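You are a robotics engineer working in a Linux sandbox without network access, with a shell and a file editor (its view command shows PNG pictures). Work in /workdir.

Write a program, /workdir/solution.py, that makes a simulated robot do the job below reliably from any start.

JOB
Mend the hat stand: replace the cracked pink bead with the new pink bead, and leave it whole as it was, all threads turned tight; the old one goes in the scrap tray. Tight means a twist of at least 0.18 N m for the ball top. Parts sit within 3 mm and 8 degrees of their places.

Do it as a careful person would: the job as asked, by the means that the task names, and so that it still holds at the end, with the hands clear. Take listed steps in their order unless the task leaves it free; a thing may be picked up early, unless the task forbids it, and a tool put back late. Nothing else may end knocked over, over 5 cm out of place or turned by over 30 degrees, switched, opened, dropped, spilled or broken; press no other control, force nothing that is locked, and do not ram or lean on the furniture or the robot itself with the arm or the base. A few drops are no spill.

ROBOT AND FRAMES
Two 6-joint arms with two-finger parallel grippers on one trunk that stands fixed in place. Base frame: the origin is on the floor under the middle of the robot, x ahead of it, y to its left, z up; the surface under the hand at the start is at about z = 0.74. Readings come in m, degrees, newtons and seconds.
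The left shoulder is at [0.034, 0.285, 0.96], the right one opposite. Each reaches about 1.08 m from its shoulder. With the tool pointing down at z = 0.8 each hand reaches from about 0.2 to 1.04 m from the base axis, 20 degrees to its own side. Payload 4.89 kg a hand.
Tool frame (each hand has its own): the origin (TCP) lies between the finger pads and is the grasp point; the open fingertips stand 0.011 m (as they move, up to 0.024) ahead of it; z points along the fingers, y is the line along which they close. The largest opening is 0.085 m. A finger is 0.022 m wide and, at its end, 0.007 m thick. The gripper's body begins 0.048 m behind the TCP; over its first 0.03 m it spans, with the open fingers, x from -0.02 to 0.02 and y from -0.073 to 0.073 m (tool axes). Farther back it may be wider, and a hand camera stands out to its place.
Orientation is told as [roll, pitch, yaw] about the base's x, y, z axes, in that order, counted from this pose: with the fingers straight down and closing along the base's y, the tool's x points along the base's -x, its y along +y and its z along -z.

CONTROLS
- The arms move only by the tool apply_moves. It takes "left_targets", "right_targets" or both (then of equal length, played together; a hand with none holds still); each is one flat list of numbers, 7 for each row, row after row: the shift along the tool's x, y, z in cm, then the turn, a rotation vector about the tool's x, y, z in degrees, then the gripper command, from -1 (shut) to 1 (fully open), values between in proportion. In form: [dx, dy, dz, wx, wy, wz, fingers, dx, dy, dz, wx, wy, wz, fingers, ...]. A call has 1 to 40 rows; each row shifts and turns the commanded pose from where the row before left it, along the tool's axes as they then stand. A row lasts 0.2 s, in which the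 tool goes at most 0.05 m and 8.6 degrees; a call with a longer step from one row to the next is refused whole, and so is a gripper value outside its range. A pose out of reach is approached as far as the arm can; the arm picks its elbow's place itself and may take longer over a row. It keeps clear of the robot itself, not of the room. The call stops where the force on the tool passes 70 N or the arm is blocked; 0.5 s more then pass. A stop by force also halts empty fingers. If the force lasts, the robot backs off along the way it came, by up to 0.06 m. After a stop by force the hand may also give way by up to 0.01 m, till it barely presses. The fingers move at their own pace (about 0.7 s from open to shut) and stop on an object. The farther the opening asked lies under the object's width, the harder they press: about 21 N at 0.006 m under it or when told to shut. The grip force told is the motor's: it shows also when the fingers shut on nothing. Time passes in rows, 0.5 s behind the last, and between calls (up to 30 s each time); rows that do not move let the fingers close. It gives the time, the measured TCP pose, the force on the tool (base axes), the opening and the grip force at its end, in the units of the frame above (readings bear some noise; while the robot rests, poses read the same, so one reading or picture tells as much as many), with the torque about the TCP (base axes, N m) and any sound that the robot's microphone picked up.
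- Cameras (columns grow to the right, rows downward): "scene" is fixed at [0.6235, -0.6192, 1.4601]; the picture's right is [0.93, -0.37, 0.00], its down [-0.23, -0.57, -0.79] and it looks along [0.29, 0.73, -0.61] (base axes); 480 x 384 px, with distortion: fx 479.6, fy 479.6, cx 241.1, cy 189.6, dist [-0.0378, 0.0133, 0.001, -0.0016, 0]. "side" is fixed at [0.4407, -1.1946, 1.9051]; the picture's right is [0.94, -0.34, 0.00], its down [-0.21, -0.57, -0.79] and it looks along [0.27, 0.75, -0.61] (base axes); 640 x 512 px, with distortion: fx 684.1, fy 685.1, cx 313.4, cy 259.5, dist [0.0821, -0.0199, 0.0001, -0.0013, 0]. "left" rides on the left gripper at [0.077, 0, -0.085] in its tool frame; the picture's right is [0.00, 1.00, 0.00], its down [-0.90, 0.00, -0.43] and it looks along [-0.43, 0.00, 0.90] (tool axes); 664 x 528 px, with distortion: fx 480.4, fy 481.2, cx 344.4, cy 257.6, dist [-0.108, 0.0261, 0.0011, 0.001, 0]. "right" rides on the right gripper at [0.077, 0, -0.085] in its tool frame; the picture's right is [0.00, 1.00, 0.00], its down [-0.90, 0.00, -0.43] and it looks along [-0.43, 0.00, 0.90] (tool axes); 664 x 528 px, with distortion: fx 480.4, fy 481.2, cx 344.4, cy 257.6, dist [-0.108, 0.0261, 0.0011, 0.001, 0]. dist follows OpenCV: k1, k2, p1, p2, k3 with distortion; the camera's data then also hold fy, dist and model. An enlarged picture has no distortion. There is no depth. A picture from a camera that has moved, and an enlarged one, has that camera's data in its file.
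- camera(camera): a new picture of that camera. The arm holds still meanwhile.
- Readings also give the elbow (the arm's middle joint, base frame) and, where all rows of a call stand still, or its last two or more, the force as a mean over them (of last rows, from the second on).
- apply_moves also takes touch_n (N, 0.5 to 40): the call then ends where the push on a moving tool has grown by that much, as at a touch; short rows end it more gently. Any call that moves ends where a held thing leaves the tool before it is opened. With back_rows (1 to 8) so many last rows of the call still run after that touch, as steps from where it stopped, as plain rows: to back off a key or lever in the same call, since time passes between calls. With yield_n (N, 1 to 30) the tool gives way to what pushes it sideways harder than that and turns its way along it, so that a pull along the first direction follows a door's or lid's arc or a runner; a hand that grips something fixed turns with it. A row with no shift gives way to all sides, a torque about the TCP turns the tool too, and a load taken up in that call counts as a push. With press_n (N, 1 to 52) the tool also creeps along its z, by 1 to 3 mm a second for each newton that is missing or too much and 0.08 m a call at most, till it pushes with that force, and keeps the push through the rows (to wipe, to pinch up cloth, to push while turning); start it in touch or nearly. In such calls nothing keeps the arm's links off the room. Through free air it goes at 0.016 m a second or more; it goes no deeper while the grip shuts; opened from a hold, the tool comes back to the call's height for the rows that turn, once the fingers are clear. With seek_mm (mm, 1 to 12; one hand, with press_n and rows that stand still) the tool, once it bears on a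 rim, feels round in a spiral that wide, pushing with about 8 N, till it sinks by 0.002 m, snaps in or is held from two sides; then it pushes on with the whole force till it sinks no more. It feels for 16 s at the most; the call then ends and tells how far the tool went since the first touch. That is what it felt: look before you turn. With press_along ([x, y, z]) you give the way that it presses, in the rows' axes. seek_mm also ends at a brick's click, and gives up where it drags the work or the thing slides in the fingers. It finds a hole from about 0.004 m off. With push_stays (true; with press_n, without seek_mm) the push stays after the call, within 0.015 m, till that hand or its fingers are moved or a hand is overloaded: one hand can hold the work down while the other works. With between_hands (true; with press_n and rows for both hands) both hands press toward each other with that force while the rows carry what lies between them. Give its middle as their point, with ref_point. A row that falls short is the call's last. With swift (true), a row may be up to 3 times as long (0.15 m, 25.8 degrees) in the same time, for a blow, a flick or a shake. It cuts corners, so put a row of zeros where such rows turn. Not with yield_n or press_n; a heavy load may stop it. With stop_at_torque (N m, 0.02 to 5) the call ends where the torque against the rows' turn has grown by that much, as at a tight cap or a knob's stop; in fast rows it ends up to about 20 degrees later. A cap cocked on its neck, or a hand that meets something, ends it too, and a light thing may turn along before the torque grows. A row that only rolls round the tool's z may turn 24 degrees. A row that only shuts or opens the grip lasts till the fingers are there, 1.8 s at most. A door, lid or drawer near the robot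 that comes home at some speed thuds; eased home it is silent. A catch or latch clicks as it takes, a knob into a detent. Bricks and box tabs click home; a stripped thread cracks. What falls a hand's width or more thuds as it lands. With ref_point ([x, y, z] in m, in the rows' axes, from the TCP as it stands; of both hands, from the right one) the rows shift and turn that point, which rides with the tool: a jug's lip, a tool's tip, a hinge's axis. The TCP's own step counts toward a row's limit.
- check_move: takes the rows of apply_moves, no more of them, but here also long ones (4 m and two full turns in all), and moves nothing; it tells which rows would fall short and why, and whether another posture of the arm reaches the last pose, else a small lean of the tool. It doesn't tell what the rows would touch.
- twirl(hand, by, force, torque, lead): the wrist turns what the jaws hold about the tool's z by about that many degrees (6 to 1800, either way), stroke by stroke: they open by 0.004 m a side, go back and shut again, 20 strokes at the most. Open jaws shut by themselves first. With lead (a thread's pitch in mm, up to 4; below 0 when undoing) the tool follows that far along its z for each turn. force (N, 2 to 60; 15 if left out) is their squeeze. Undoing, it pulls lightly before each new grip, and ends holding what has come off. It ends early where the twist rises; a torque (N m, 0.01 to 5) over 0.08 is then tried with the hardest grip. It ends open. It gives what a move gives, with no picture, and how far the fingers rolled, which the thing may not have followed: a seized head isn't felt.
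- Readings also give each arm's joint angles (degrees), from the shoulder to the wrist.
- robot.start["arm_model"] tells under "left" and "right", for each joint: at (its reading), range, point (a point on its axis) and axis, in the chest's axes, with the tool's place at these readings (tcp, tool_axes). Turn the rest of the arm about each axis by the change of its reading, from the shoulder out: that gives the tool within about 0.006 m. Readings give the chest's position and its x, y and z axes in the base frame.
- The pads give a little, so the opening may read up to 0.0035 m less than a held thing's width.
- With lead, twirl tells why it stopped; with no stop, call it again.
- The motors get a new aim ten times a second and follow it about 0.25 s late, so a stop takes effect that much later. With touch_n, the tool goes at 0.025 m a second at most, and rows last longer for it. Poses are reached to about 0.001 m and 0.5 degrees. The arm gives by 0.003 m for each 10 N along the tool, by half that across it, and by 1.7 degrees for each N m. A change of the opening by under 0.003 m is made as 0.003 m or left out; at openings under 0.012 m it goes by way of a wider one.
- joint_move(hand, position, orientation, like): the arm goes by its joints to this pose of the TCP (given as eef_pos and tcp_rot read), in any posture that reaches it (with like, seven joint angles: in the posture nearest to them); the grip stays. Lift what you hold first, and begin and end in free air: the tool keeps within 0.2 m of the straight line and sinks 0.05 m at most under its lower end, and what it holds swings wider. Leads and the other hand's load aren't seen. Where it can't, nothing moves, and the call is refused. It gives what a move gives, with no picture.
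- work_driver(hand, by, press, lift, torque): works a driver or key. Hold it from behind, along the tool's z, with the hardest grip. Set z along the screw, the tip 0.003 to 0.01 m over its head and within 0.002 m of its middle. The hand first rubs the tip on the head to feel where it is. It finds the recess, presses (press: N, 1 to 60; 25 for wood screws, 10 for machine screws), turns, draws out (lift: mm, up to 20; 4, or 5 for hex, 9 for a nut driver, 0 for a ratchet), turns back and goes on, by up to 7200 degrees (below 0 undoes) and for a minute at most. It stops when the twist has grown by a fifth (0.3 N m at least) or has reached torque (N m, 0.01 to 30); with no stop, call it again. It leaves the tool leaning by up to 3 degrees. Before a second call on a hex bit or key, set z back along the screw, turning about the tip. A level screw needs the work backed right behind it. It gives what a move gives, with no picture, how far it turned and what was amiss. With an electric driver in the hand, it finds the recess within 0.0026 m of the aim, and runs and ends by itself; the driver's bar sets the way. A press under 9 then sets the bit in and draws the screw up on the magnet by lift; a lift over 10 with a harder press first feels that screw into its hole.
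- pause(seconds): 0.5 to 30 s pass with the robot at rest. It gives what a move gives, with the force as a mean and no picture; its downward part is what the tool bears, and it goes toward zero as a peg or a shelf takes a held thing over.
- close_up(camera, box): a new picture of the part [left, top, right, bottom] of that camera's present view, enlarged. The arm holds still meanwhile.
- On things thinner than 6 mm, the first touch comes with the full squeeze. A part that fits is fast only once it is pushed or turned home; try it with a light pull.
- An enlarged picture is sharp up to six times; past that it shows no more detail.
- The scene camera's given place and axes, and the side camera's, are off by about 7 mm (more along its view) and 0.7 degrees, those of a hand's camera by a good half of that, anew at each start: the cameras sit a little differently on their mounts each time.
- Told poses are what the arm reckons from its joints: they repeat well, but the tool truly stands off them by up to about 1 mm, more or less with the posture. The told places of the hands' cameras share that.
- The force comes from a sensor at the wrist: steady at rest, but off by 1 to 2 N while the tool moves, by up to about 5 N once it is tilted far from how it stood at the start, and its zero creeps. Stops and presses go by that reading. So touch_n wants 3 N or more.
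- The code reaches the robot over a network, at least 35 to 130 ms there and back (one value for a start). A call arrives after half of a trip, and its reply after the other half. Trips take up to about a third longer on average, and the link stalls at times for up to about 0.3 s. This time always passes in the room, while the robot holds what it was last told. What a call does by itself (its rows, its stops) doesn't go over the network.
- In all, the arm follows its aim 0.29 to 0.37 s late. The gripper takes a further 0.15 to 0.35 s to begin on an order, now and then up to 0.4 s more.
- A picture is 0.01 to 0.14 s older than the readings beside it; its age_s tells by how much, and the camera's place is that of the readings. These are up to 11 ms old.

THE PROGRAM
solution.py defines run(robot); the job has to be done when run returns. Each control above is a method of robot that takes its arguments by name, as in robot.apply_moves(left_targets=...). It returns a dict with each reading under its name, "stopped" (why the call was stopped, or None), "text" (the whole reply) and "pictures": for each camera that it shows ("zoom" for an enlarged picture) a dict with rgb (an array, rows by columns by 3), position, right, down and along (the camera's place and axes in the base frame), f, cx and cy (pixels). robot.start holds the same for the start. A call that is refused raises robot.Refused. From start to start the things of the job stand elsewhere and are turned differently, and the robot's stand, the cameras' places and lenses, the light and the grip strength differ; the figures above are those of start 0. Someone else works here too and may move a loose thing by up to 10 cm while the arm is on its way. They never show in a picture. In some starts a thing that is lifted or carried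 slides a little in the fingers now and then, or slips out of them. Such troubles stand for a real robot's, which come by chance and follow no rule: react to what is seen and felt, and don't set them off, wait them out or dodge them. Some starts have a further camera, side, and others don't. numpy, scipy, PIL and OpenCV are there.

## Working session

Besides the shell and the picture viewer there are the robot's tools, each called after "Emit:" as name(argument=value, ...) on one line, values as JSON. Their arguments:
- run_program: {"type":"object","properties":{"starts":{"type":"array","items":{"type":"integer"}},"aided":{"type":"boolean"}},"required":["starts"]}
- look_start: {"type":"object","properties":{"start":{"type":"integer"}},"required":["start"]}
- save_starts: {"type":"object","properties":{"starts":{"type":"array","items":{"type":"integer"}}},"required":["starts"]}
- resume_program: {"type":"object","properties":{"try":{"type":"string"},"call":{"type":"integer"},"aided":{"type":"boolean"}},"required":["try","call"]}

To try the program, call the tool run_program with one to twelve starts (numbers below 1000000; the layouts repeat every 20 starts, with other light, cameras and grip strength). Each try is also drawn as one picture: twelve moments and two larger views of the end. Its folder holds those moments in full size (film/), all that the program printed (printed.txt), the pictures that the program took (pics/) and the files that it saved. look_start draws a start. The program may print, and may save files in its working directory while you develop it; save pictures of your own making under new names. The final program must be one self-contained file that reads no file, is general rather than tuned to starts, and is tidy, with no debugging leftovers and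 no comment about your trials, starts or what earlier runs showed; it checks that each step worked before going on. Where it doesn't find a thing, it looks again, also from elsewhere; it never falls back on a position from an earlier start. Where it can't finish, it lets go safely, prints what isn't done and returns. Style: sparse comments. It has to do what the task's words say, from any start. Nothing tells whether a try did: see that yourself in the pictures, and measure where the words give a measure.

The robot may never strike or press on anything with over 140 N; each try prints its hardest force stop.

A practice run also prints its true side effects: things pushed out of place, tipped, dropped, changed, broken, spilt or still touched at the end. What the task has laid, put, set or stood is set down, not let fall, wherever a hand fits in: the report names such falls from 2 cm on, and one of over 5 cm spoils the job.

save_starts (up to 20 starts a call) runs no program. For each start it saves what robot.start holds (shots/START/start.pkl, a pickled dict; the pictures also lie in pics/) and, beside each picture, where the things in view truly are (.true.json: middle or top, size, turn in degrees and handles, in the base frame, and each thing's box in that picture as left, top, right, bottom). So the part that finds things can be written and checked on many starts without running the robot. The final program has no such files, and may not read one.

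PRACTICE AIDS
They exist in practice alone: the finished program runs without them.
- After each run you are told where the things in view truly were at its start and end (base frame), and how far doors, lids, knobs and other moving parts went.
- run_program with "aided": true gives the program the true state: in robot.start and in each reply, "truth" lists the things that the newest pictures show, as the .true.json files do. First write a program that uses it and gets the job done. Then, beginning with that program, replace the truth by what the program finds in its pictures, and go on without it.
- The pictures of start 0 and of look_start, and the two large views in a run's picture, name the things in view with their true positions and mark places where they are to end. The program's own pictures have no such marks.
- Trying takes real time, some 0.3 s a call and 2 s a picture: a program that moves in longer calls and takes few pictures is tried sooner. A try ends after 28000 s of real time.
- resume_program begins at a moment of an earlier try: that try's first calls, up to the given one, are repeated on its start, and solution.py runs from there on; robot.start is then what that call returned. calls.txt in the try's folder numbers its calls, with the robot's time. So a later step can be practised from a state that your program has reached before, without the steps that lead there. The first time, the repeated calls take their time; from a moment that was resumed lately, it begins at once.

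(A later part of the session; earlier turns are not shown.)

View /workdir/my/m_scene.png

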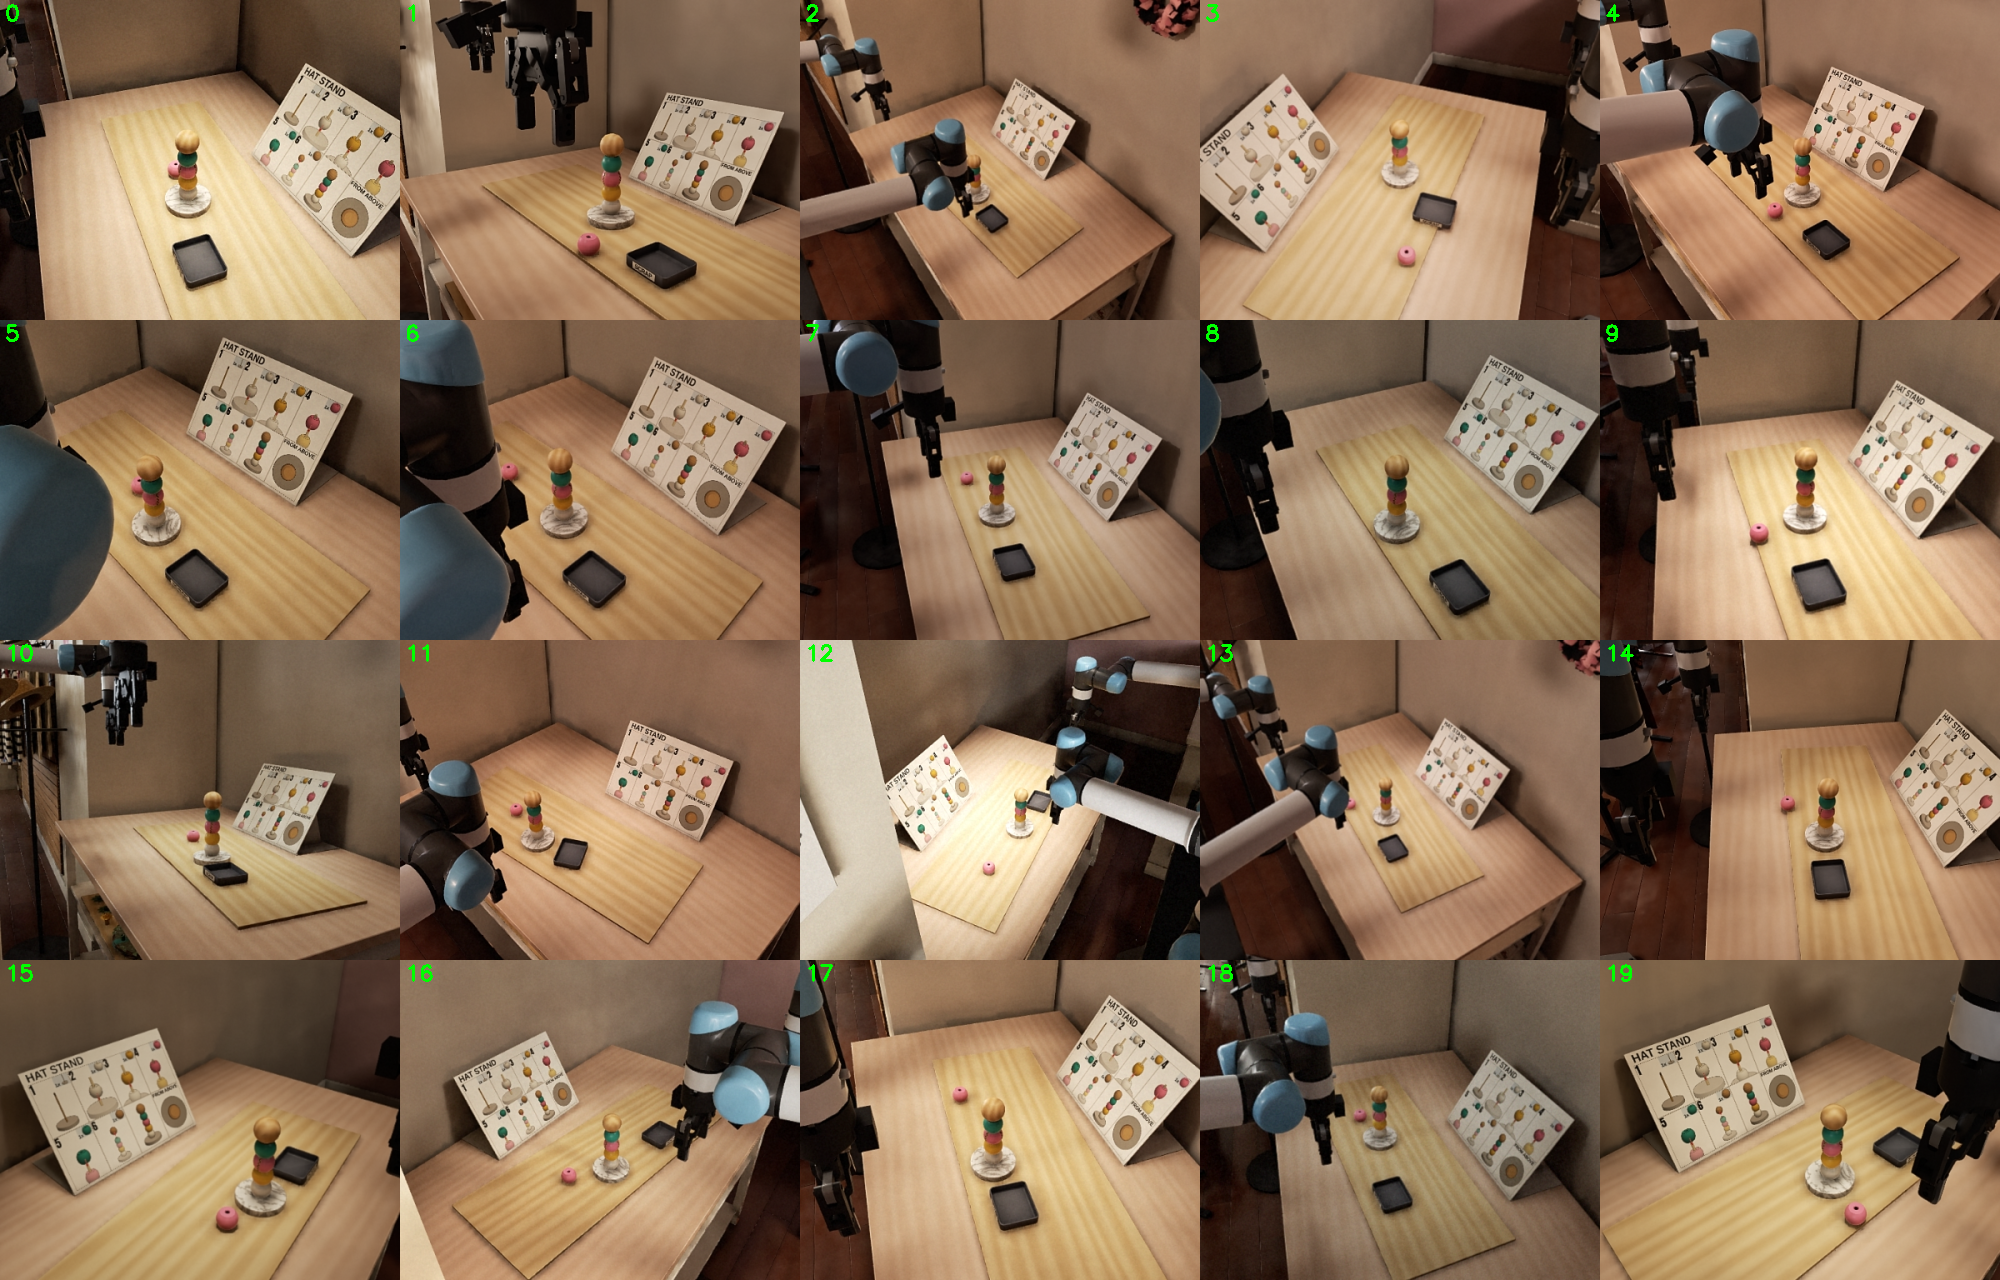

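View /workdir/my/m_left.png

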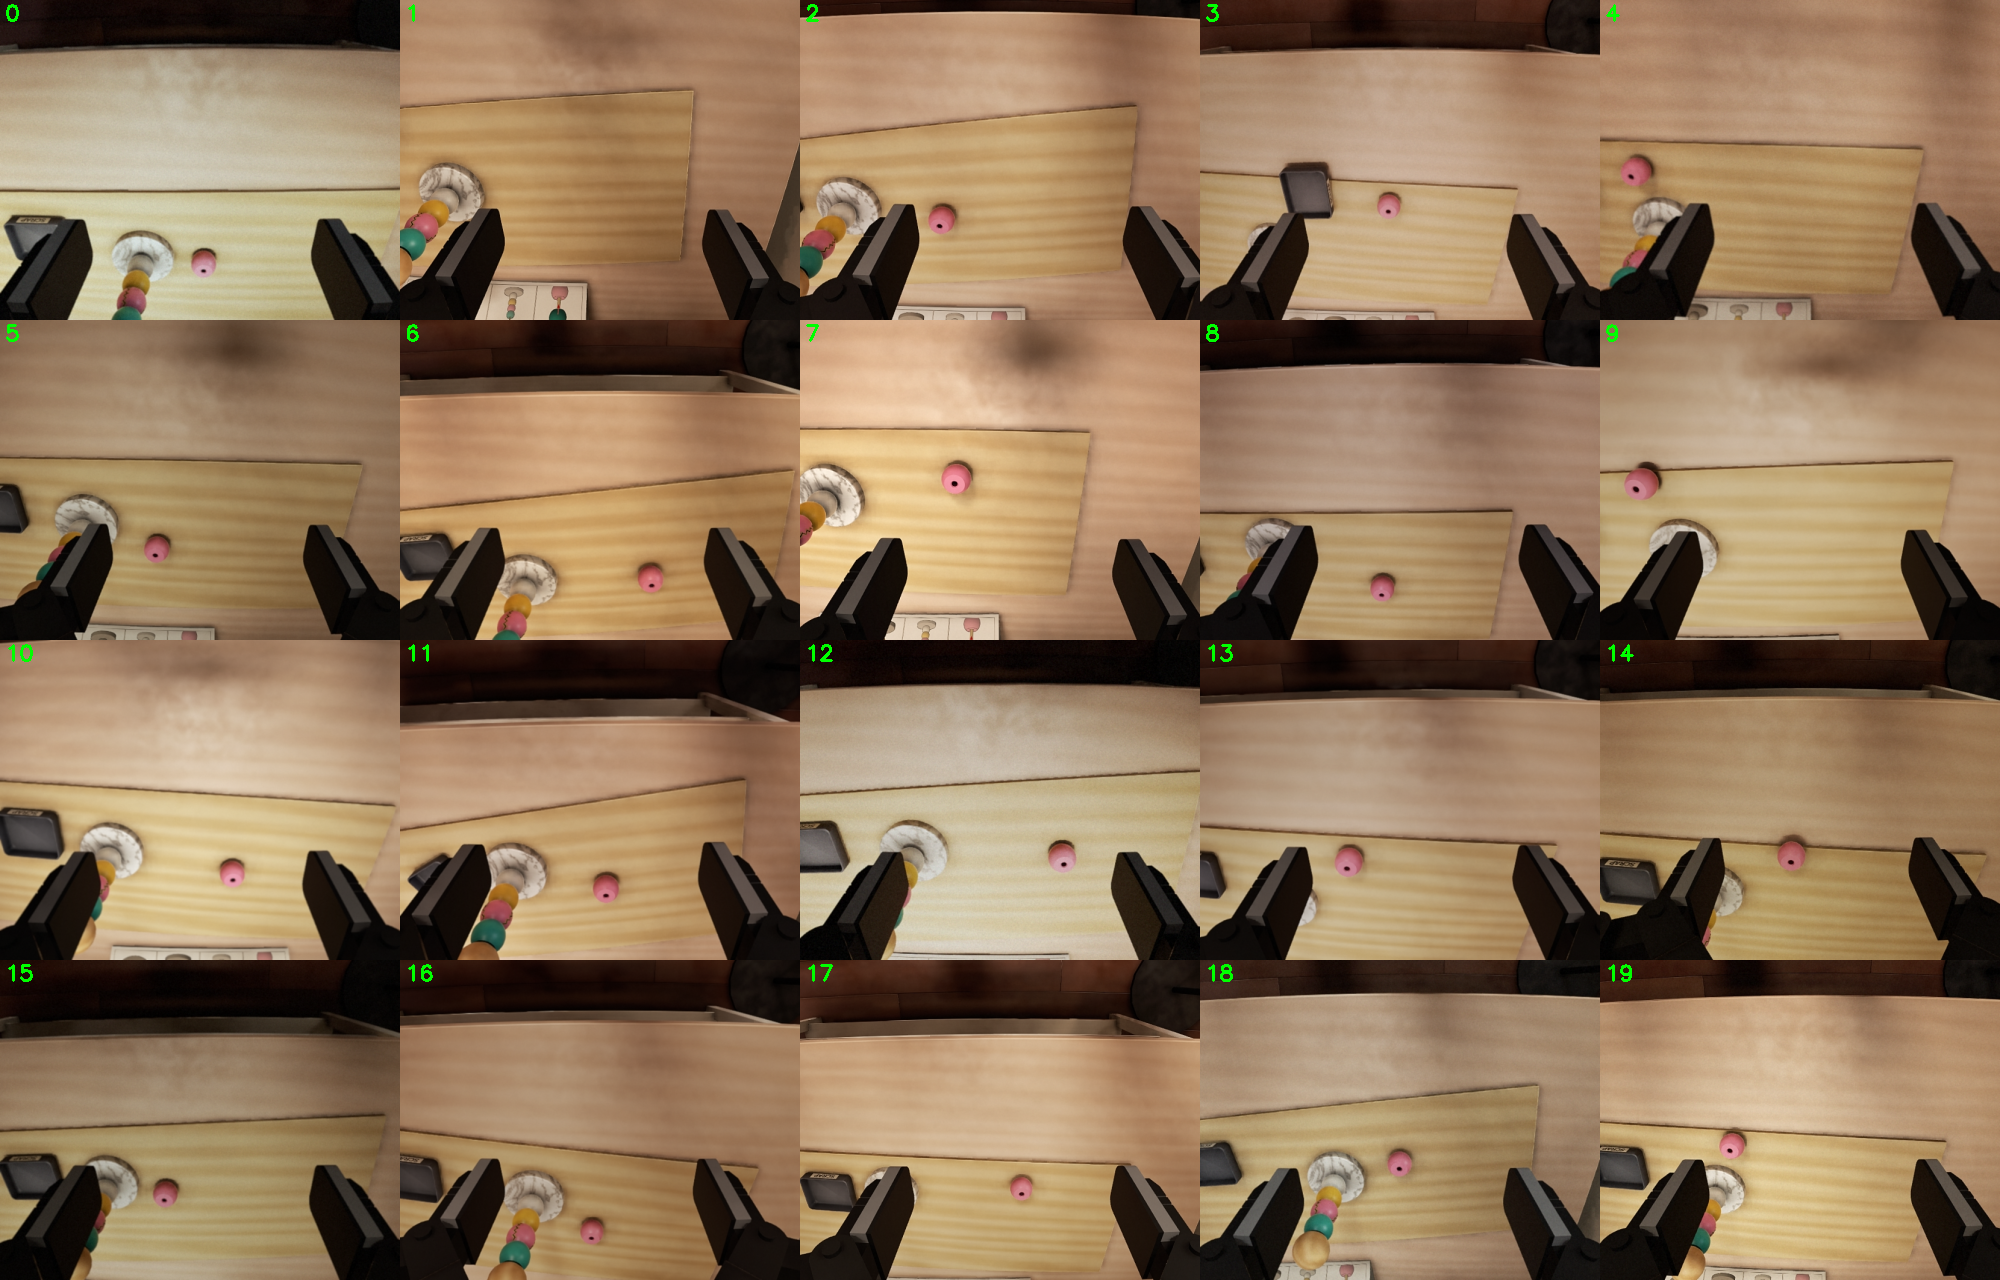

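```bash
cd /workdir; mkdir -p dev; cat > dev/lib0.py <<'EOF'
import numpy as np, cv2, pickle
from scipy.spatial.transform import Rotation as Rot
R0 = np.diag([-1.0, 1.0, -1.0])
def rot(roll=0, pitch=0, yaw=0):
    return Rot.from_euler('xyz', [roll, pitch, yaw], degrees=True).as_matrix() @ R0
def gcmd(w):
    return float(np.clip(w / 0.085 * 2 - 1, -1, 1))
class Bot:
    def __init__(s, robot):
        s.r = robot; s.last = robot.start; s.g = {'left': 1.0, 'right': 1.0}
        s.truth = {}
        s.note(robot.start)
    def note(s, rep, show=None):
        if 'left_eef_pos' in rep: s.last = rep
        t = rep.get('truth')
        if t:
            if isinstance(t, dict): t = t.get('things', t)
            for o in t: s.truth[o['name']] = o
        if show: print('##', show, '\n', rep['text'])
        return rep
    def pose(s, h):
        return np.array(s.last[h + '_eef_pos']), rot(*s.last[h + '_tcp_rot'])
    def rows(s, h, p, R, g, step=0.04, ang=8.0):
        p0, Ra = s.pose(h)
        R = Ra if R is None else R
        p = p0 if p is None else np.array(p, float)
        rv = Rot.from_matrix(Ra.T @ R).as_rotvec(degrees=True)
        n = max(1, int(np.ceil(max(np.linalg.norm(p - p0) / step, np.linalg.norm(rv) / ang))))
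        out = []; Rc = Ra
        for i in range(n):
            out.append(list(Rc.T @ (p - p0) / n * 100) + list(rv / n) + [g])
            Rc = Rc @ Rot.from_rotvec(rv / n, degrees=True).as_matrix()
        return out
    def go(s, h, p=None, R=None, g=None, step=0.04, show=None, tail=0, **kw):
        if g is not None: s.g[h] = g
        rows = s.rows(h, p, R, s.g[h], step) + [[0] * 6 + [s.g[h]]] * tail
        for i in range(0, len(rows), 40):
            rep = s.note(s.r.apply_moves(**{h + '_targets': [float(x) for r in rows[i:i + 40] for x in r]}, **kw), show)
            if rep['stopped']: print('STOP', rep['stopped']); break
        return rep
    def grip(s, h, w, show=None):
        s.g[h] = gcmd(w)
        return s.note(s.r.apply_moves(**{h + '_targets': [0] * 6 + [s.g[h]]}), show)
    def T(s, n): return np.array(s.truth[n].get('centre', s.truth[n].get('top')))
EOF
cat > dev/p1.py <<'EOF'
def run(robot):
    b = Bot(robot)
    print(robot.start.get('truth'))
    c = b.T('ball top')
    r = robot.close_up(camera='scene', box=[290, 70, 480, 310]); print(r.keys(), r['text']); print({k:v for k,v in r['pictures']['zoom'].items() if k!='rgb'})
    robot.close_up(camera='scene', box=[170, 140, 280, 270])
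    b.go('left', [0.72, c[1], 1.05], rot(0, -35, 0), show='look')
    print(b.last.keys())
    r = b.note(robot.camera(camera='left'), 'cam')
    b.go('left', [0.72, c[1], 0.90], rot(0, -45, 0), show='look')
    r = b.note(robot.camera(camera='left'), 'cam')
    b.go('left', [0.72, c[1], 1.05], rot(0, 0, 0), show='look')
    b.go('left', [c[0], c[1], 1.03], rot(0, 0, 0), show='look')
    r = b.note(robot.camera(camera='left'), 'cam')
    n = b.T('pink bead')
    b.go('left', [n[0], n[1]+0.02, 1.0], rot(0, 0, 0), show='look')
    b.go('left', [n[0], n[1]+0.02, 0.85], rot(0, 0, 0), show='look')
    r = b.note(robot.camera(camera='left'), 'cam')
EOF
cat dev/lib0.py dev/p1.py > solution.py
```

```text
(no output)
```

Emit:
run_program(starts=[0], aided=true)

```text
start 0: the program ran to its end; ended at 10 s after 12 calls; force stops 0; side effects: none; picture: runs/002_start0/film.png
truly, at the start (base frame, m): hat stand foot middle [0.856, 0.073, 0.835], turned -97.0 degrees; white bead middle [0.856, 0.073, 0.785], turned -97.0 degrees; yellow bead middle [0.856, 0.073, 0.821], turned -97.0 degrees; pink bead middle [0.863, 0.187, 0.767], turned 68.0 degrees; teal bead middle [0.856, 0.073, 0.893], turned -97.0 degrees; ball top middle [0.856, 0.073, 0.937], turned -97.0 degrees; cracked pink bead middle [0.856, 0.073, 0.857], turned -97.0 degrees; scrap top [0.813, -0.116, 0.753], turned -90.0 degrees; scrap tray middle [0.813, -0.116, 0.761], turned -90.0 degrees
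truly, at the end (base frame, m): hat stand foot middle [0.856, 0.073, 0.835], turned -97.0 degrees; white bead middle [0.856, 0.073, 0.785], turned -97.0 degrees; yellow bead middle [0.856, 0.073, 0.821], turned -97.0 degrees; pink bead middle [0.863, 0.187, 0.767], turned 68.0 degrees; teal bead middle [0.856, 0.073, 0.893], turned -97.0 degrees; ball top middle [0.856, 0.073, 0.937], turned -97.0 degrees; cracked pink bead middle [0.856, 0.073, 0.857], turned -97.0 degrees; scrap top [0.813, -0.116, 0.753], turned -90.0 degrees; mending board middle [0.893, 0.084, 0.744], turned -90.0 degrees; scrap tray middle [0.813, -0.116, 0.761], turned -90.0 degrees; hat stand leaflet middle [1.214, 0.0, 0.873], turned -85.0 degrees
 90.0, 13.4]
right_elbow: [0.0871, -0.406, 1.384]
left joints allow a turn about the tool's z of: [190.0, -150.0]
chest position: [0.0002, -0.0, 0.9599]
chest axes: [[1.0, 0.0, -0.0001], [0.0, 1.0, 0.0001], [0.0001, -0.0001, 1.0]]
## look 
 clock: 7.1
left_eef_pos: [0.8545, 0.0728, 1.0278]
left_tcp_rot: [-0.1, -0.1, 0.0]
left_force: [0.3, 0.1, -0.1]
left_torque: [-0.02, 0.02, 0.01]
left_width: 0.0851
left_gripper_force: 0.0
left_joint angles: [14.7, 66.5, 0.0, 2.6, 69.2, 90.0, 14.7]
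left_elbow: [0.4351, 0.314, 1.1301]
right_eef_pos: [0.5343, -0.1692, 1.1016]
right_tcp_rot: [0.0, -0.1, 0.0]
right_force: [0.7, 0.6, -0.2]
right_torque: [-0.07, 0.1, 0.01]
right_width: 0.0851
right_gripper_force: 0.1
right_joint angles: [13.4, 3.9, 0.0, 91.9, 96.0, 90.0, 13.4]
right_elbow: [0.0871, -0.406, 1.384]
left joints allow a turn about the tool's z of: [0.0, 0.0]
chest position: [0.0003, 0.0001, 0.9599]
chest axes: [[1.0, 0.0, -0.0002], [0.0, 1.0, -0.0001], [0.0002, 0.0001, 1.0]]
## cam 
 taken
## look 
 clock: 8.7
left_eef_pos: [0.8639, 0.2065, 1.0023]
left_tcp_rot: [0.3, 0.0, -0.1]
left_force: [0.3, -0.5, 0.4]
left_torque: [0.07, 0.03, -0.01]
left_width: 0.0851
left_gripper_force: 0.0
left_joint angles: [5.7, 50.9, 0.0, 36.7, 87.5, 90.3, 5.6]
left_elbow: [0.387, 0.38, 1.2281]
right_eef_pos: [0.5341, -0.1693, 1.1017]
right_tcp_rot: [0.0, -0.1, 0.0]
right_force: [0.0, 0.1, -0.4]
right_torque: [0.0, 0.0, -0.01]
right_width: 0.0851
right_gripper_force: 0.0
right_joint angles: [13.4, 4.0, 0.0, 91.9, 95.9, 90.0, 13.4]
right_elbow: [0.0871, -0.406, 1.384]
left joints allow a turn about the tool's z of: [180.0, -170.0]
chest position: [0.0001, -0.0, 0.9599]
chest axes: [[1.0, 0.0001, 0.0], [-0.0001, 1.0, 0.0], [0.0, 0.0, 1.0]]
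## look 
 clock: 10.1
left_eef_pos: [0.8635, 0.2074, 0.8505]
left_tcp_rot: [-0.2, -0.1, -0.1]
left_force: [-0.1, 0.7, 0.4]
left_torque: [-0.11, -0.02, 0.01]
left_width: 0.0851
left_gripper_force: 0.1
left_joint angles: [5.5, 54.3, 0.0, 52.8, 107.2, 89.8, 5.4]
left_elbow: [0.403, 0.38, 1.208]
right_eef_pos: [0.5338, -0.1697, 1.1019]
right_tcp_rot: [0.0, -0.1, 0.0]
right_force: [0.5, 0.5, 0.6]
right_torque: [-0.07, 0.07, -0.01]
right_width: 0.0851
right_gripper_force: 0.0
right_joint angles: [13.4, 3.9, 0.0, 92.0, 95.9, 90.0, 13.4]
right_elbow: [0.0871, -0.406, 1.384]
left joints allow a turn about the tool's z of: [180.0, -170.0]
chest position: [-0.0001, -0.0, 0.9599]
chest axes: [[1.0, 0.0, 0.0002], [0.0, 1.0, 0.0], [-0.0002, 0.0, 1.0]]
## cam 
 taken
```

```bash
cd /workdir; ls -R runs/002_start0 | head -60; cat runs/002_start0/calls.txt | cut -c1-200; head -c 5000 runs/002_start0/printed.txt
```

```text
runs/002_start0:
calls.txt
film
film.png
pics
printed.txt
solution.py

runs/002_start0/film:
00_0s.png
01_0s.png
02_0s.png
03_5s.png
04_5s.png
05_5s.png
06_5s.png
07_5s.png
08_5s.png
09_10s.png
10_10s.png
11_10s.png

runs/002_start0/pics:
000_left.json
000_left.png
000_right.json
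000_right.png
000_scene.json
000_scene.png
000_side.json
000_side.png
001_zoom.json
001_zoom.png
002_zoom.json
002_zoom.png
004_left.json
004_left.png
006_left.json
006_left.png
010_left.json
010_left.png
013_left.json
013_left.png
1 0.1 s close_up
2 0.1 s close_up
3 2.0 s apply_moves
4 2.1 s camera
5 3.5 s apply_moves
6 3.6 s camera
7 5.5 s apply_moves
8 7.1 s apply_moves
9 7.2 s camera
10 8.7 s apply_moves
11 10.1 s apply_moves
12 10.2 s camera
[{'name': 'hat stand foot', 'centre': [0.856, 0.073, 0.835], 'size': [0.116, 0.116, 0.172], 'yaw': -97.0, 'tilt': 0, 'foot_top_z': [0.749, 0.921]}, {'name': 'white bead', 'centre': [0.856, 0.073, 0.785], 'size': [0.045, 0.043, 0.036], 'yaw': -97.0, 'tilt': 0, 'foot_top_z': [0.767, 0.803]}, {'name': 'yellow bead', 'centre': [0.856, 0.073, 0.821], 'size': [0.045, 0.043, 0.036], 'yaw': -97.0, 'tilt': 0, 'foot_top_z': [0.803, 0.839]}, {'name': 'pink bead', 'centre': [0.863, 0.187, 0.767], 'size': [0.045, 0.043, 0.036], 'yaw': 68.0, 'tilt': 0, 'foot_top_z': [0.749, 0.785]}, {'name': 'teal bead', 'centre': [0.856, 0.073, 0.893], 'size': [0.045, 0.043, 0.036], 'yaw': -97.0, 'tilt': 0, 'foot_top_z': [0.875, 0.911]}, {'name': 'ball top', 'centre': [0.856, 0.073, 0.937], 'size': [0.055, 0.055, 0.052], 'yaw': -97.0, 'tilt': 0, 'foot_top_z': [0.911, 0.962]}, {'name': 'cracked pink bead', 'centre': [0.856, 0.073, 0.857], 'size': [0.045, 0.043, 0.036], 'yaw': -97.0, 'tilt': 0, 'foot_top_z': [0.839, 0.875]}, {'name': 'scrap', 'top': [0.813, -0.116, 0.753], 'size': [0.104, 0.084], 'yaw': -90.0}, {'name': 'scrap tray', 'centre': [0.813, -0.116, 0.761], 'size': [0.11, 0.09, 0.025], 'yaw': -90.0, 'tilt': 0, 'foot_top_z': [0.749, 0.774]}]
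dict_keys(['stopped', 'text', '1.58 times; it has an f, cx and cy of its own', 'truth', 'pictures']) 1.58 times; it has an f, cx and cy of its own
{'position': array([ 0.6235, -0.6192,  1.4601]), 'right': array([ 0.9306, -0.366 ,  0.    ]), 'down': array([-0.2251, -0.5722, -0.7886]), 'along': array([ 0.2886,  0.7339, -0.6149]), 'f': 757.8, 'cx': 88.6, 'cy': 191.7, 'age_s': 0.093}
## look 
 clock: 2.0
left_eef_pos: [0.72, 0.0735, 1.05]
left_tcp_rot: [0.0, -34.6, 0.3]
left_force: [-1.0, 1.6, -2.0]
left_torque: [-0.14, -0.27, -0.11]
left_width: 0.0851
left_gripper_force: 0.1
left_joint angles: [21.3, 23.4, 0.0, 89.9, 146.0, 102.0, 18.0]
left_elbow: [0.2149, 0.3521, 1.3499]
right_eef_pos: [0.534, -0.1696, 1.1017]
right_tcp_rot: [0.0, -0.1, 0.0]
right_force: [0.3, 0.7, 0.3]
right_torque: [-0.1, 0.05, -0.01]
right_width: 0.0851
right_gripper_force: 0.0
right_joint angles: [13.4, 3.9, 0.0, 92.0, 96.0, 90.0, 13.4]
right_elbow: [0.0871, -0.406, 1.384]
left joints allow a turn about the tool's z of: [190.0, -150.0]
chest position: [0.0, -0.0, 0.9599]
chest axes: [[1.0, -0.0001, 0.0001], [0.0001, 1.0, 0.0], [-0.0001, 0.0, 1.0]]
dict_keys(['stopped', 'text', 'clock', 'left_eef_pos', 'left_tcp_rot', 'left_force', 'left_torque', 'left_width', 'left_gripper_force', 'left_joint angles', 'left_elbow', 'right_eef_pos', 'right_tcp_rot', 'right_force', 'right_torque', 'right_width', 'right_gripper_force', 'right_joint angles', 'right_elbow', "left joints allow a turn about the tool's z of", 'chest position', 'chest axes', 'truth', 'pictures'])
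## cam 
 taken
## look 
 clock: 3.5
left_eef_pos: [0.7204, 0.073, 0.9004]
left_tcp_rot: [-0.1, -45.2, -0.1]
left_force: [-0.1, 1.6, -2.2]
left_torque: [-0.07, -0.24, -0.14]
left_width: 0.0851
left_gripper_force: 0.0
left_joint angles: [22.4, 36.9, 0.0, 102.4, 182.3, 105.5, 16.1]
left_elbow: [0.2931, 0.3162, 1.3]
right_eef_pos: [0.534, -0.1693, 1.1017]
right_tcp_rot: [0.0, -0.1, 0.0]
right_force: [0.3, 0.4, 0.2]
right_torque: [-0.05, 0.05, -0.03]
right_width: 0.0851
right_gripper_force: 0.1
right_joint angles: [13.4, 3.9, 0.0, 91.9, 96.0, 90.0, 13.4]
right_elbow: [0.0871, -0.406, 1.384]
left joints allow a turn about the tool's z of: [190.0, -160.0]
chest position: [0.0, -0.0, 0.9599]
chest axes: [[1.0, 0.0, 0.0001], [0.0, 1.0, 0.0], [-0.0001, 0.0, 1.0]]
## cam 
 taken
## look 
 clock: 5.5
left_eef_pos: [0.7204, 0.0734, 1.0501]
left_tcp_rot: [-0.1, -0.2, 0.0]
left_force: [0.2, 0.3, -0.3]
left_torque: [-0.04, 0.03, -0.03]
left_width: 0.0851
left_gripper_force: 0.1
left_joint angles: [17.3, 34.6, 0.0, 58.0, 92.8, 90.0, 17.4]
left_elbow: [0.288, 0.3411, 1.3101]
right_eef_pos: [0.5341, -0.1693, 1.1017]
right_tcp_rot: [0.0, -0.1, 0.0]
right_force: [0.6, 0.8, -0.1]
right_torque: [-0.12, 0.1, -0.01]
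right_width: 0.0851
right_gripper_force: 0.1
right_joint angles: [13.4, 3.9, 0.0, 91.9, 96.0, 90.0, 13.4]
right_elbow: [0.0871, -0.406, 1.384]
left joints allow a turn about the tool's z of: [190.0, -150.0]
chest position: [0.0002, -0.0, 0.9599]
chest axes: [[1.0, 0.0, -0.0001], [0.0, 1.0, 0.0001], [0.0001, -0.0001, 1.0]]
## look 
 clock: 7.1
left_eef_pos: [0.8545, 0.0728, 1.0278]
left_tcp_rot: [-0.1, -0.1, 0.0]
left_force: [0.3, 0.1, -0.1]
left_torque: [-0.02, 0.02, 0.01]
left_width: 0.0851
left_gripper_force: 0.0
left_joint angles: [14.7, 66.5, 0.0, 2.6, 69.2, 90.0, 14.7]
left_elbow: [0.4351, 0.314, 1.1301]
right_eef_pos: [0.5343, -0.1692, 1.1016]
right_tcp_rot: [0.0, -0.1, 0.0]
right_force: [0.7, 0.6, -0.2]
right_torque: [-0.07, 0.1, 0.01]
right_width: 0.0851
right_gripper_force: 0.1
right_joint angles: [13.4, 3.9, 0.0, 91.9, 96.0, 90.0, 13.4]
right_elbow: [0.0871, -0.406, 1.384]
left joints allow a turn about the tool's z of: [0.0, 0.0]
chest position: [0.0003, 0.0001, 0.9599]
ches
```

View /workdir/runs/002_start0/film.png

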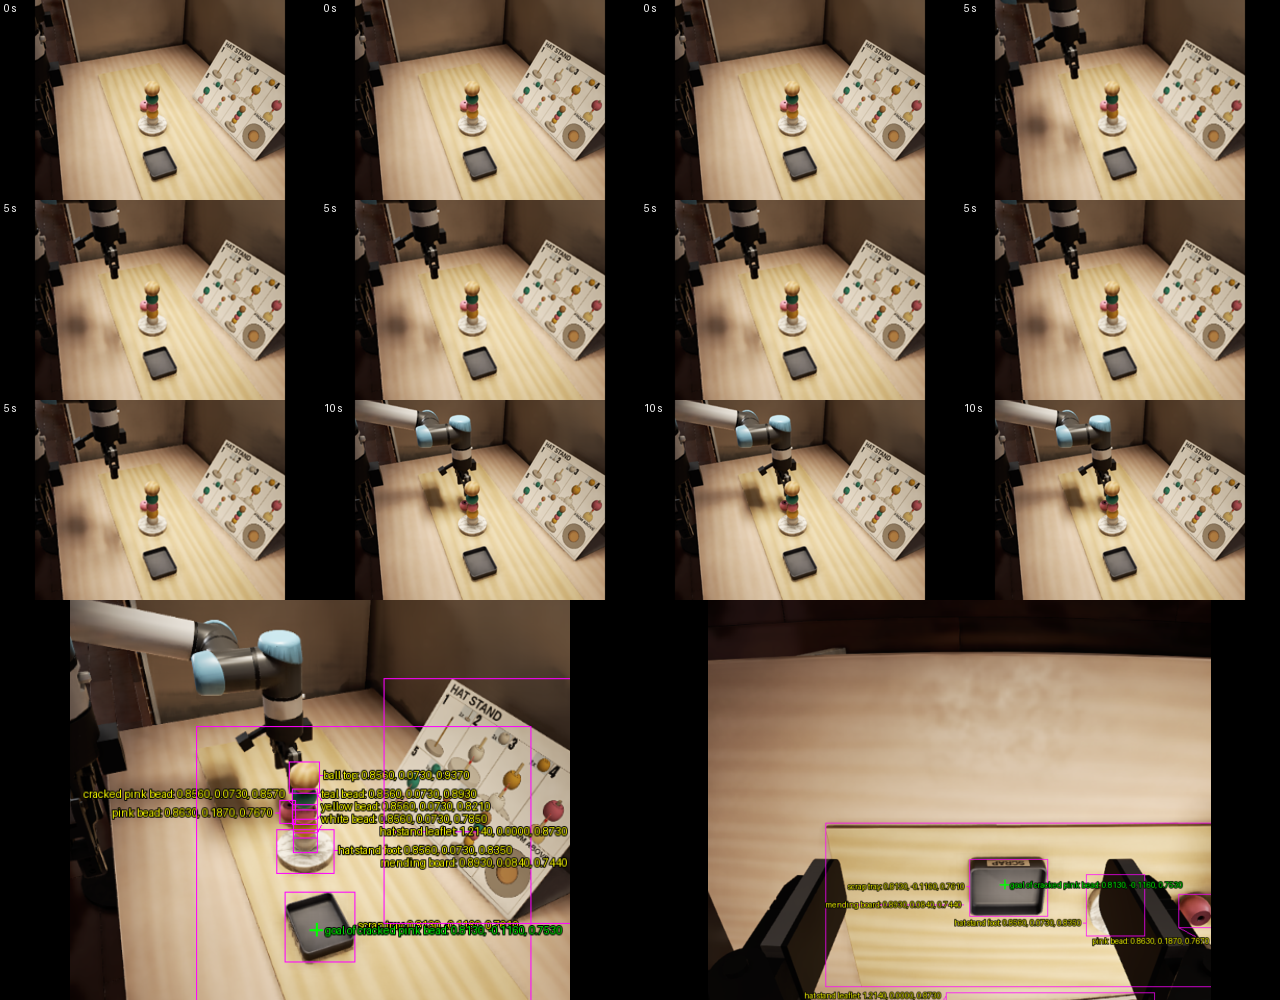

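```bash
cd /workdir; cat > dev/mont.py <<'EOF'
import sys,cv2,numpy as np
out=sys.argv[1]; cols=int(sys.argv[2]); w=int(sys.argv[3]); fs=sys.argv[4:]
h=int(w*0.8); ims=[]
for f in fs:
    im=cv2.imread(f); s=min(w/im.shape[1],h/im.shape[0]); im=cv2.resize(im,None,fx=s,fy=s,interpolation=cv2.INTER_AREA if s<1 else cv2.INTER_CUBIC)
    c=np.zeros((h,w,3),np.uint8); c[:im.shape[0],:im.shape[1]]=im[:h,:w]
    p=f.split('/'); cv2.putText(c,(p[1] if len(p)>2 else '')+' '+p[-1],(4,14),0,0.45,(0,255,0),1); ims.append(c)
while len(ims)%cols: ims.append(np.zeros((h,w,3),np.uint8))
cv2.imwrite(out,np.vstack([np.hstack(ims[i:i+cols]) for i in range(0,len(ims),cols)]))
EOF
P=runs/002_start0/pics; python3 dev/mont.py my/a.png 3 664 $P/001_zoom.png $P/002_zoom.png $P/004_left.png $P/006_left.png $P/010_left.png $P/013_left.png; python3 -c "
import cv2
for n in ('001','002'): print(cv2.imread('$P/%s_zoom.png'%n).shape)"
```

```text
(384, 480, 3)
(384, 480, 3)
```

View /workdir/my/a.png

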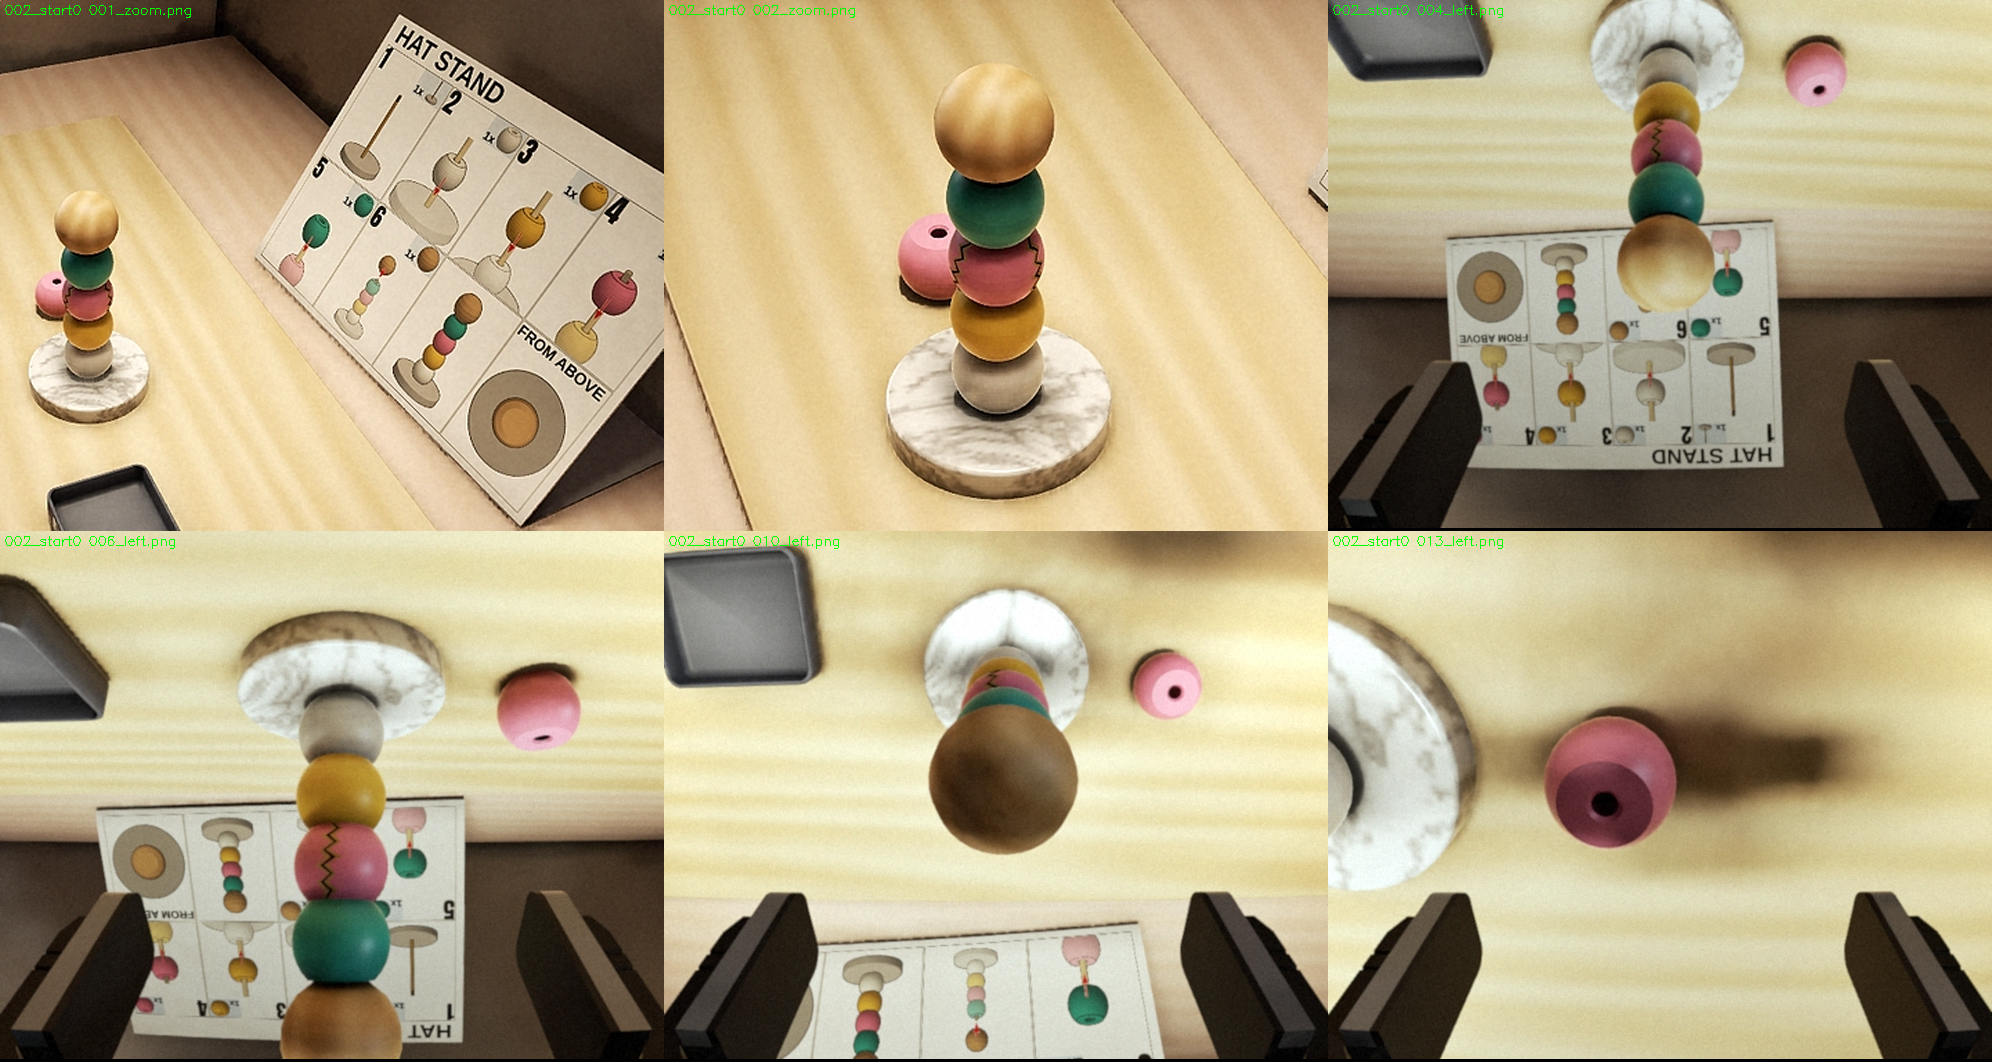

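```bash
cd /workdir; cat >> dev/lib0.py <<'EOF'
def brief(b, h, rep, tag='', things=()):
    extra = [l for l in rep['text'].split('\n') if not l.startswith(('left', 'right', 'chest', 'clock'))]
    print(f"[{tag}] t={rep['clock']} p={rep[h+'_eef_pos']} r={rep[h+'_tcp_rot']} F={rep[h+'_force']} T={rep[h+'_torque']} w={rep[h+'_width']} gf={rep[h+'_gripper_force']} el={rep[h+'_joint angles'][3]} stop={rep['stopped']}", extra)
    for n in things:
        o = b.truth[n]; print('      ', n, o['centre'], o['yaw'], o['tilt'], o['foot_top_z'])
EOF
cat > dev/p2.py <<'EOF'
def run(robot):
    b = Bot(robot); h='left'
    TH=('ball top','hat stand foot','teal bead')
    c = b.T('ball top')
    b.go(h, [c[0]-0.08, c[1], 1.0], rot())
    b.go(h, [c[0], c[1], 0.99], rot())
    brief(b,h,b.go(h, [c[0], c[1], 0.933], rot(), tail=2),'at',TH)
    brief(b,h,b.grip(h, 0.0),'grip',TH)
    robot.close_up(camera='scene', box=[170, 110, 290, 270])
    b.note(robot.camera(camera='left'))
    for i in range(8):
        rep=b.note(robot.apply_moves(left_targets=[0,0,0,0,0,-3,-1]+[0,0,0,0,0,0,-1]*2))
        b.note(robot.camera(camera='scene'))
        brief(b,h,rep,'turn',TH)
    for i in range(3):
        rep=b.note(robot.apply_moves(left_targets=[0,0,0,0,0,-10,-1]*4+[0,0,0,0,0,0,-1]*2))
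        b.note(robot.camera(camera='scene'))
        brief(b,h,rep,'turn',TH)
    for i in range(6):
        rep=b.note(robot.twirl(hand=h, by=-360, lead=-1.25))
        b.note(robot.camera(camera='scene'))
        brief(b,h,rep,'twirl',TH)
        if rep['left_gripper_force']>5: break
    robot.close_up(camera='scene', box=[170, 110, 290, 270])
    b.note(robot.camera(camera='left'))
EOF
cat dev/lib0.py dev/p2.py > solution.py
```

```text
(no output)
```

Emit:
run_program(starts=[0], aided=true)

```text
start 0: the program ran to its end; ended at 263 s after 42 calls; force stops 0; side effects: none; picture: runs/003_start0/film.png
truly, at the start (base frame, m): hat stand foot middle [0.856, 0.073, 0.835], turned -97.0 degrees; white bead middle [0.856, 0.073, 0.785], turned -97.0 degrees; yellow bead middle [0.856, 0.073, 0.821], turned -97.0 degrees; pink bead middle [0.863, 0.187, 0.767], turned 68.0 degrees; teal bead middle [0.856, 0.073, 0.893], turned -97.0 degrees; ball top middle [0.856, 0.073, 0.937], turned -97.0 degrees; cracked pink bead middle [0.856, 0.073, 0.857], turned -97.0 degrees; scrap top [0.813, -0.116, 0.753], turned -90.0 degrees; scrap tray middle [0.813, -0.116, 0.761], turned -90.0 degrees
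truly, at the end (base frame, m): hat stand foot middle [0.856, 0.069, 0.835], turned -84.0 degrees; white bead middle [0.856, 0.069, 0.785], turned -84.0 degrees; yellow bead middle [0.856, 0.069, 0.821], turned -84.0 degrees; pink bead middle [0.863, 0.187, 0.767], turned 68.0 degrees; teal bead middle [0.856, 0.069, 0.893], turned -84.0 degrees; ball top middle [0.856, 0.069, 0.944], turned 38.0 degrees; cracked pink bead middle [0.856, 0.069, 0.857], turned -84.0 degrees; scrap top [0.813, -0.116, 0.753], turned -90.0 degrees; mending board middle [0.893, 0.085, 0.744], turned -90.0 degrees; scrap tray middle [0.813, -0.116, 0.761], turned -90.0 degrees; hat stand leaflet middle [1.214, 0.0, 0.873], turned -85.0 degrees
 r=[0.0, 0.0, 144.2] F=[-2.9, 1.3, 3.4] T=[-0.01, 0.01, -0.02] w=0.0541 gf=20.6 el=30.5 stop=None []
       ball top [0.856, 0.073, 0.937] 47.0 0 [0.911, 0.963]
       hat stand foot [0.856, 0.073, 0.835] -97.0 0 [0.749, 0.922]
       teal bead [0.856, 0.073, 0.893] -97.0 0 [0.875, 0.911]
[twirl] t=70.1 p=[0.856, 0.0727, 0.9354] r=[-0.4, -0.3, -36.0] F=[-0.2, 0.3, 0.3] T=[-0.05, -0.04, 0.01] w=0.0675 gf=0.0 el=30.9 stop=None ['fingers rolled: -360.0', 'strokes: 4']
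       ball top [0.856, 0.073, 0.938] 46.0 0 [0.913, 0.964]
       hat stand foot [0.856, 0.073, 0.835] -97.0 0 [0.749, 0.921]
       teal bead [0.856, 0.073, 0.893] -97.0 0 [0.875, 0.911]
[twirl] t=107.8 p=[0.8557, 0.0724, 0.937] r=[-1.4, -0.3, -36.2] F=[-0.1, 0.9, -0.2] T=[-0.13, -0.02, 0.01] w=0.0675 gf=0.1 el=30.0 stop=None ['fingers rolled: -360.0', 'strokes: 4']
       ball top [0.856, 0.072, 0.94] 45.0 0 [0.914, 0.965]
       hat stand foot [0.856, 0.072, 0.835] -97.0 0 [0.749, 0.921]
       teal bead [0.856, 0.072, 0.893] -96.0 0 [0.875, 0.911]
[twirl] t=145.5 p=[0.8564, 0.0717, 0.9386] r=[-2.1, -0.1, -36.0] F=[0.6, 0.0, 0.0] T=[0.0, 0.08, 0.0] w=0.0669 gf=0.0 el=28.4 stop=None ['fingers rolled: -360.0', 'strokes: 4']
       ball top [0.856, 0.072, 0.941] 40.0 0 [0.915, 0.967]
       hat stand foot [0.856, 0.072, 0.835] -97.0 0 [0.749, 0.921]
       teal bead [0.856, 0.072, 0.893] -96.0 0 [0.875, 0.911]
[twirl] t=184.8 p=[0.8567, 0.0705, 0.9404] r=[-1.8, -0.1, -36.0] F=[0.7, 0.2, 0.2] T=[-0.03, 0.08, -0.01] w=0.0656 gf=0.0 el=27.7 stop=None ['fingers rolled: -360.0', 'strokes: 4']
       ball top [0.856, 0.071, 0.942] 39.0 0 [0.916, 0.968]
       hat stand foot [0.856, 0.071, 0.835] -95.0 0 [0.749, 0.921]
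       teal bead [0.856, 0.071, 0.893] -94.0 0 [0.875, 0.911]
[twirl] t=224.2 p=[0.8558, 0.0699, 0.9428] r=[-1.7, -0.1, -36.3] F=[0.4, 0.4, 0.3] T=[-0.06, 0.06, -0.01] w=0.0659 gf=0.0 el=27.9 stop=None ['fingers rolled: -360.0', 'strokes: 4']
       ball top [0.856, 0.07, 0.943] 39.0 0 [0.918, 0.969]
       hat stand foot [0.856, 0.07, 0.835] -93.0 0 [0.749, 0.921]
       teal bead [0.856, 0.07, 0.893] -93.0 0 [0.875, 0.911]
[twirl] t=262.5 p=[0.8566, 0.0691, 0.9457] r=[-1.9, 0.2, -36.6] F=[0.2, -0.2, 0.4] T=[0.02, 0.03, -0.02] w=0.0659 gf=0.1 el=25.8 stop=None ['fingers rolled: -360.0', 'strokes: 4']
       ball top [0.856, 0.069, 0.944] 38.0 0 [0.918, 0.97]
       hat stand foot [0.856, 0.069, 0.835] -84.0 0 [0.749, 0.921]
       teal bead [0.856, 0.069, 0.893] -84.0 0 [0.875, 0.911]
```

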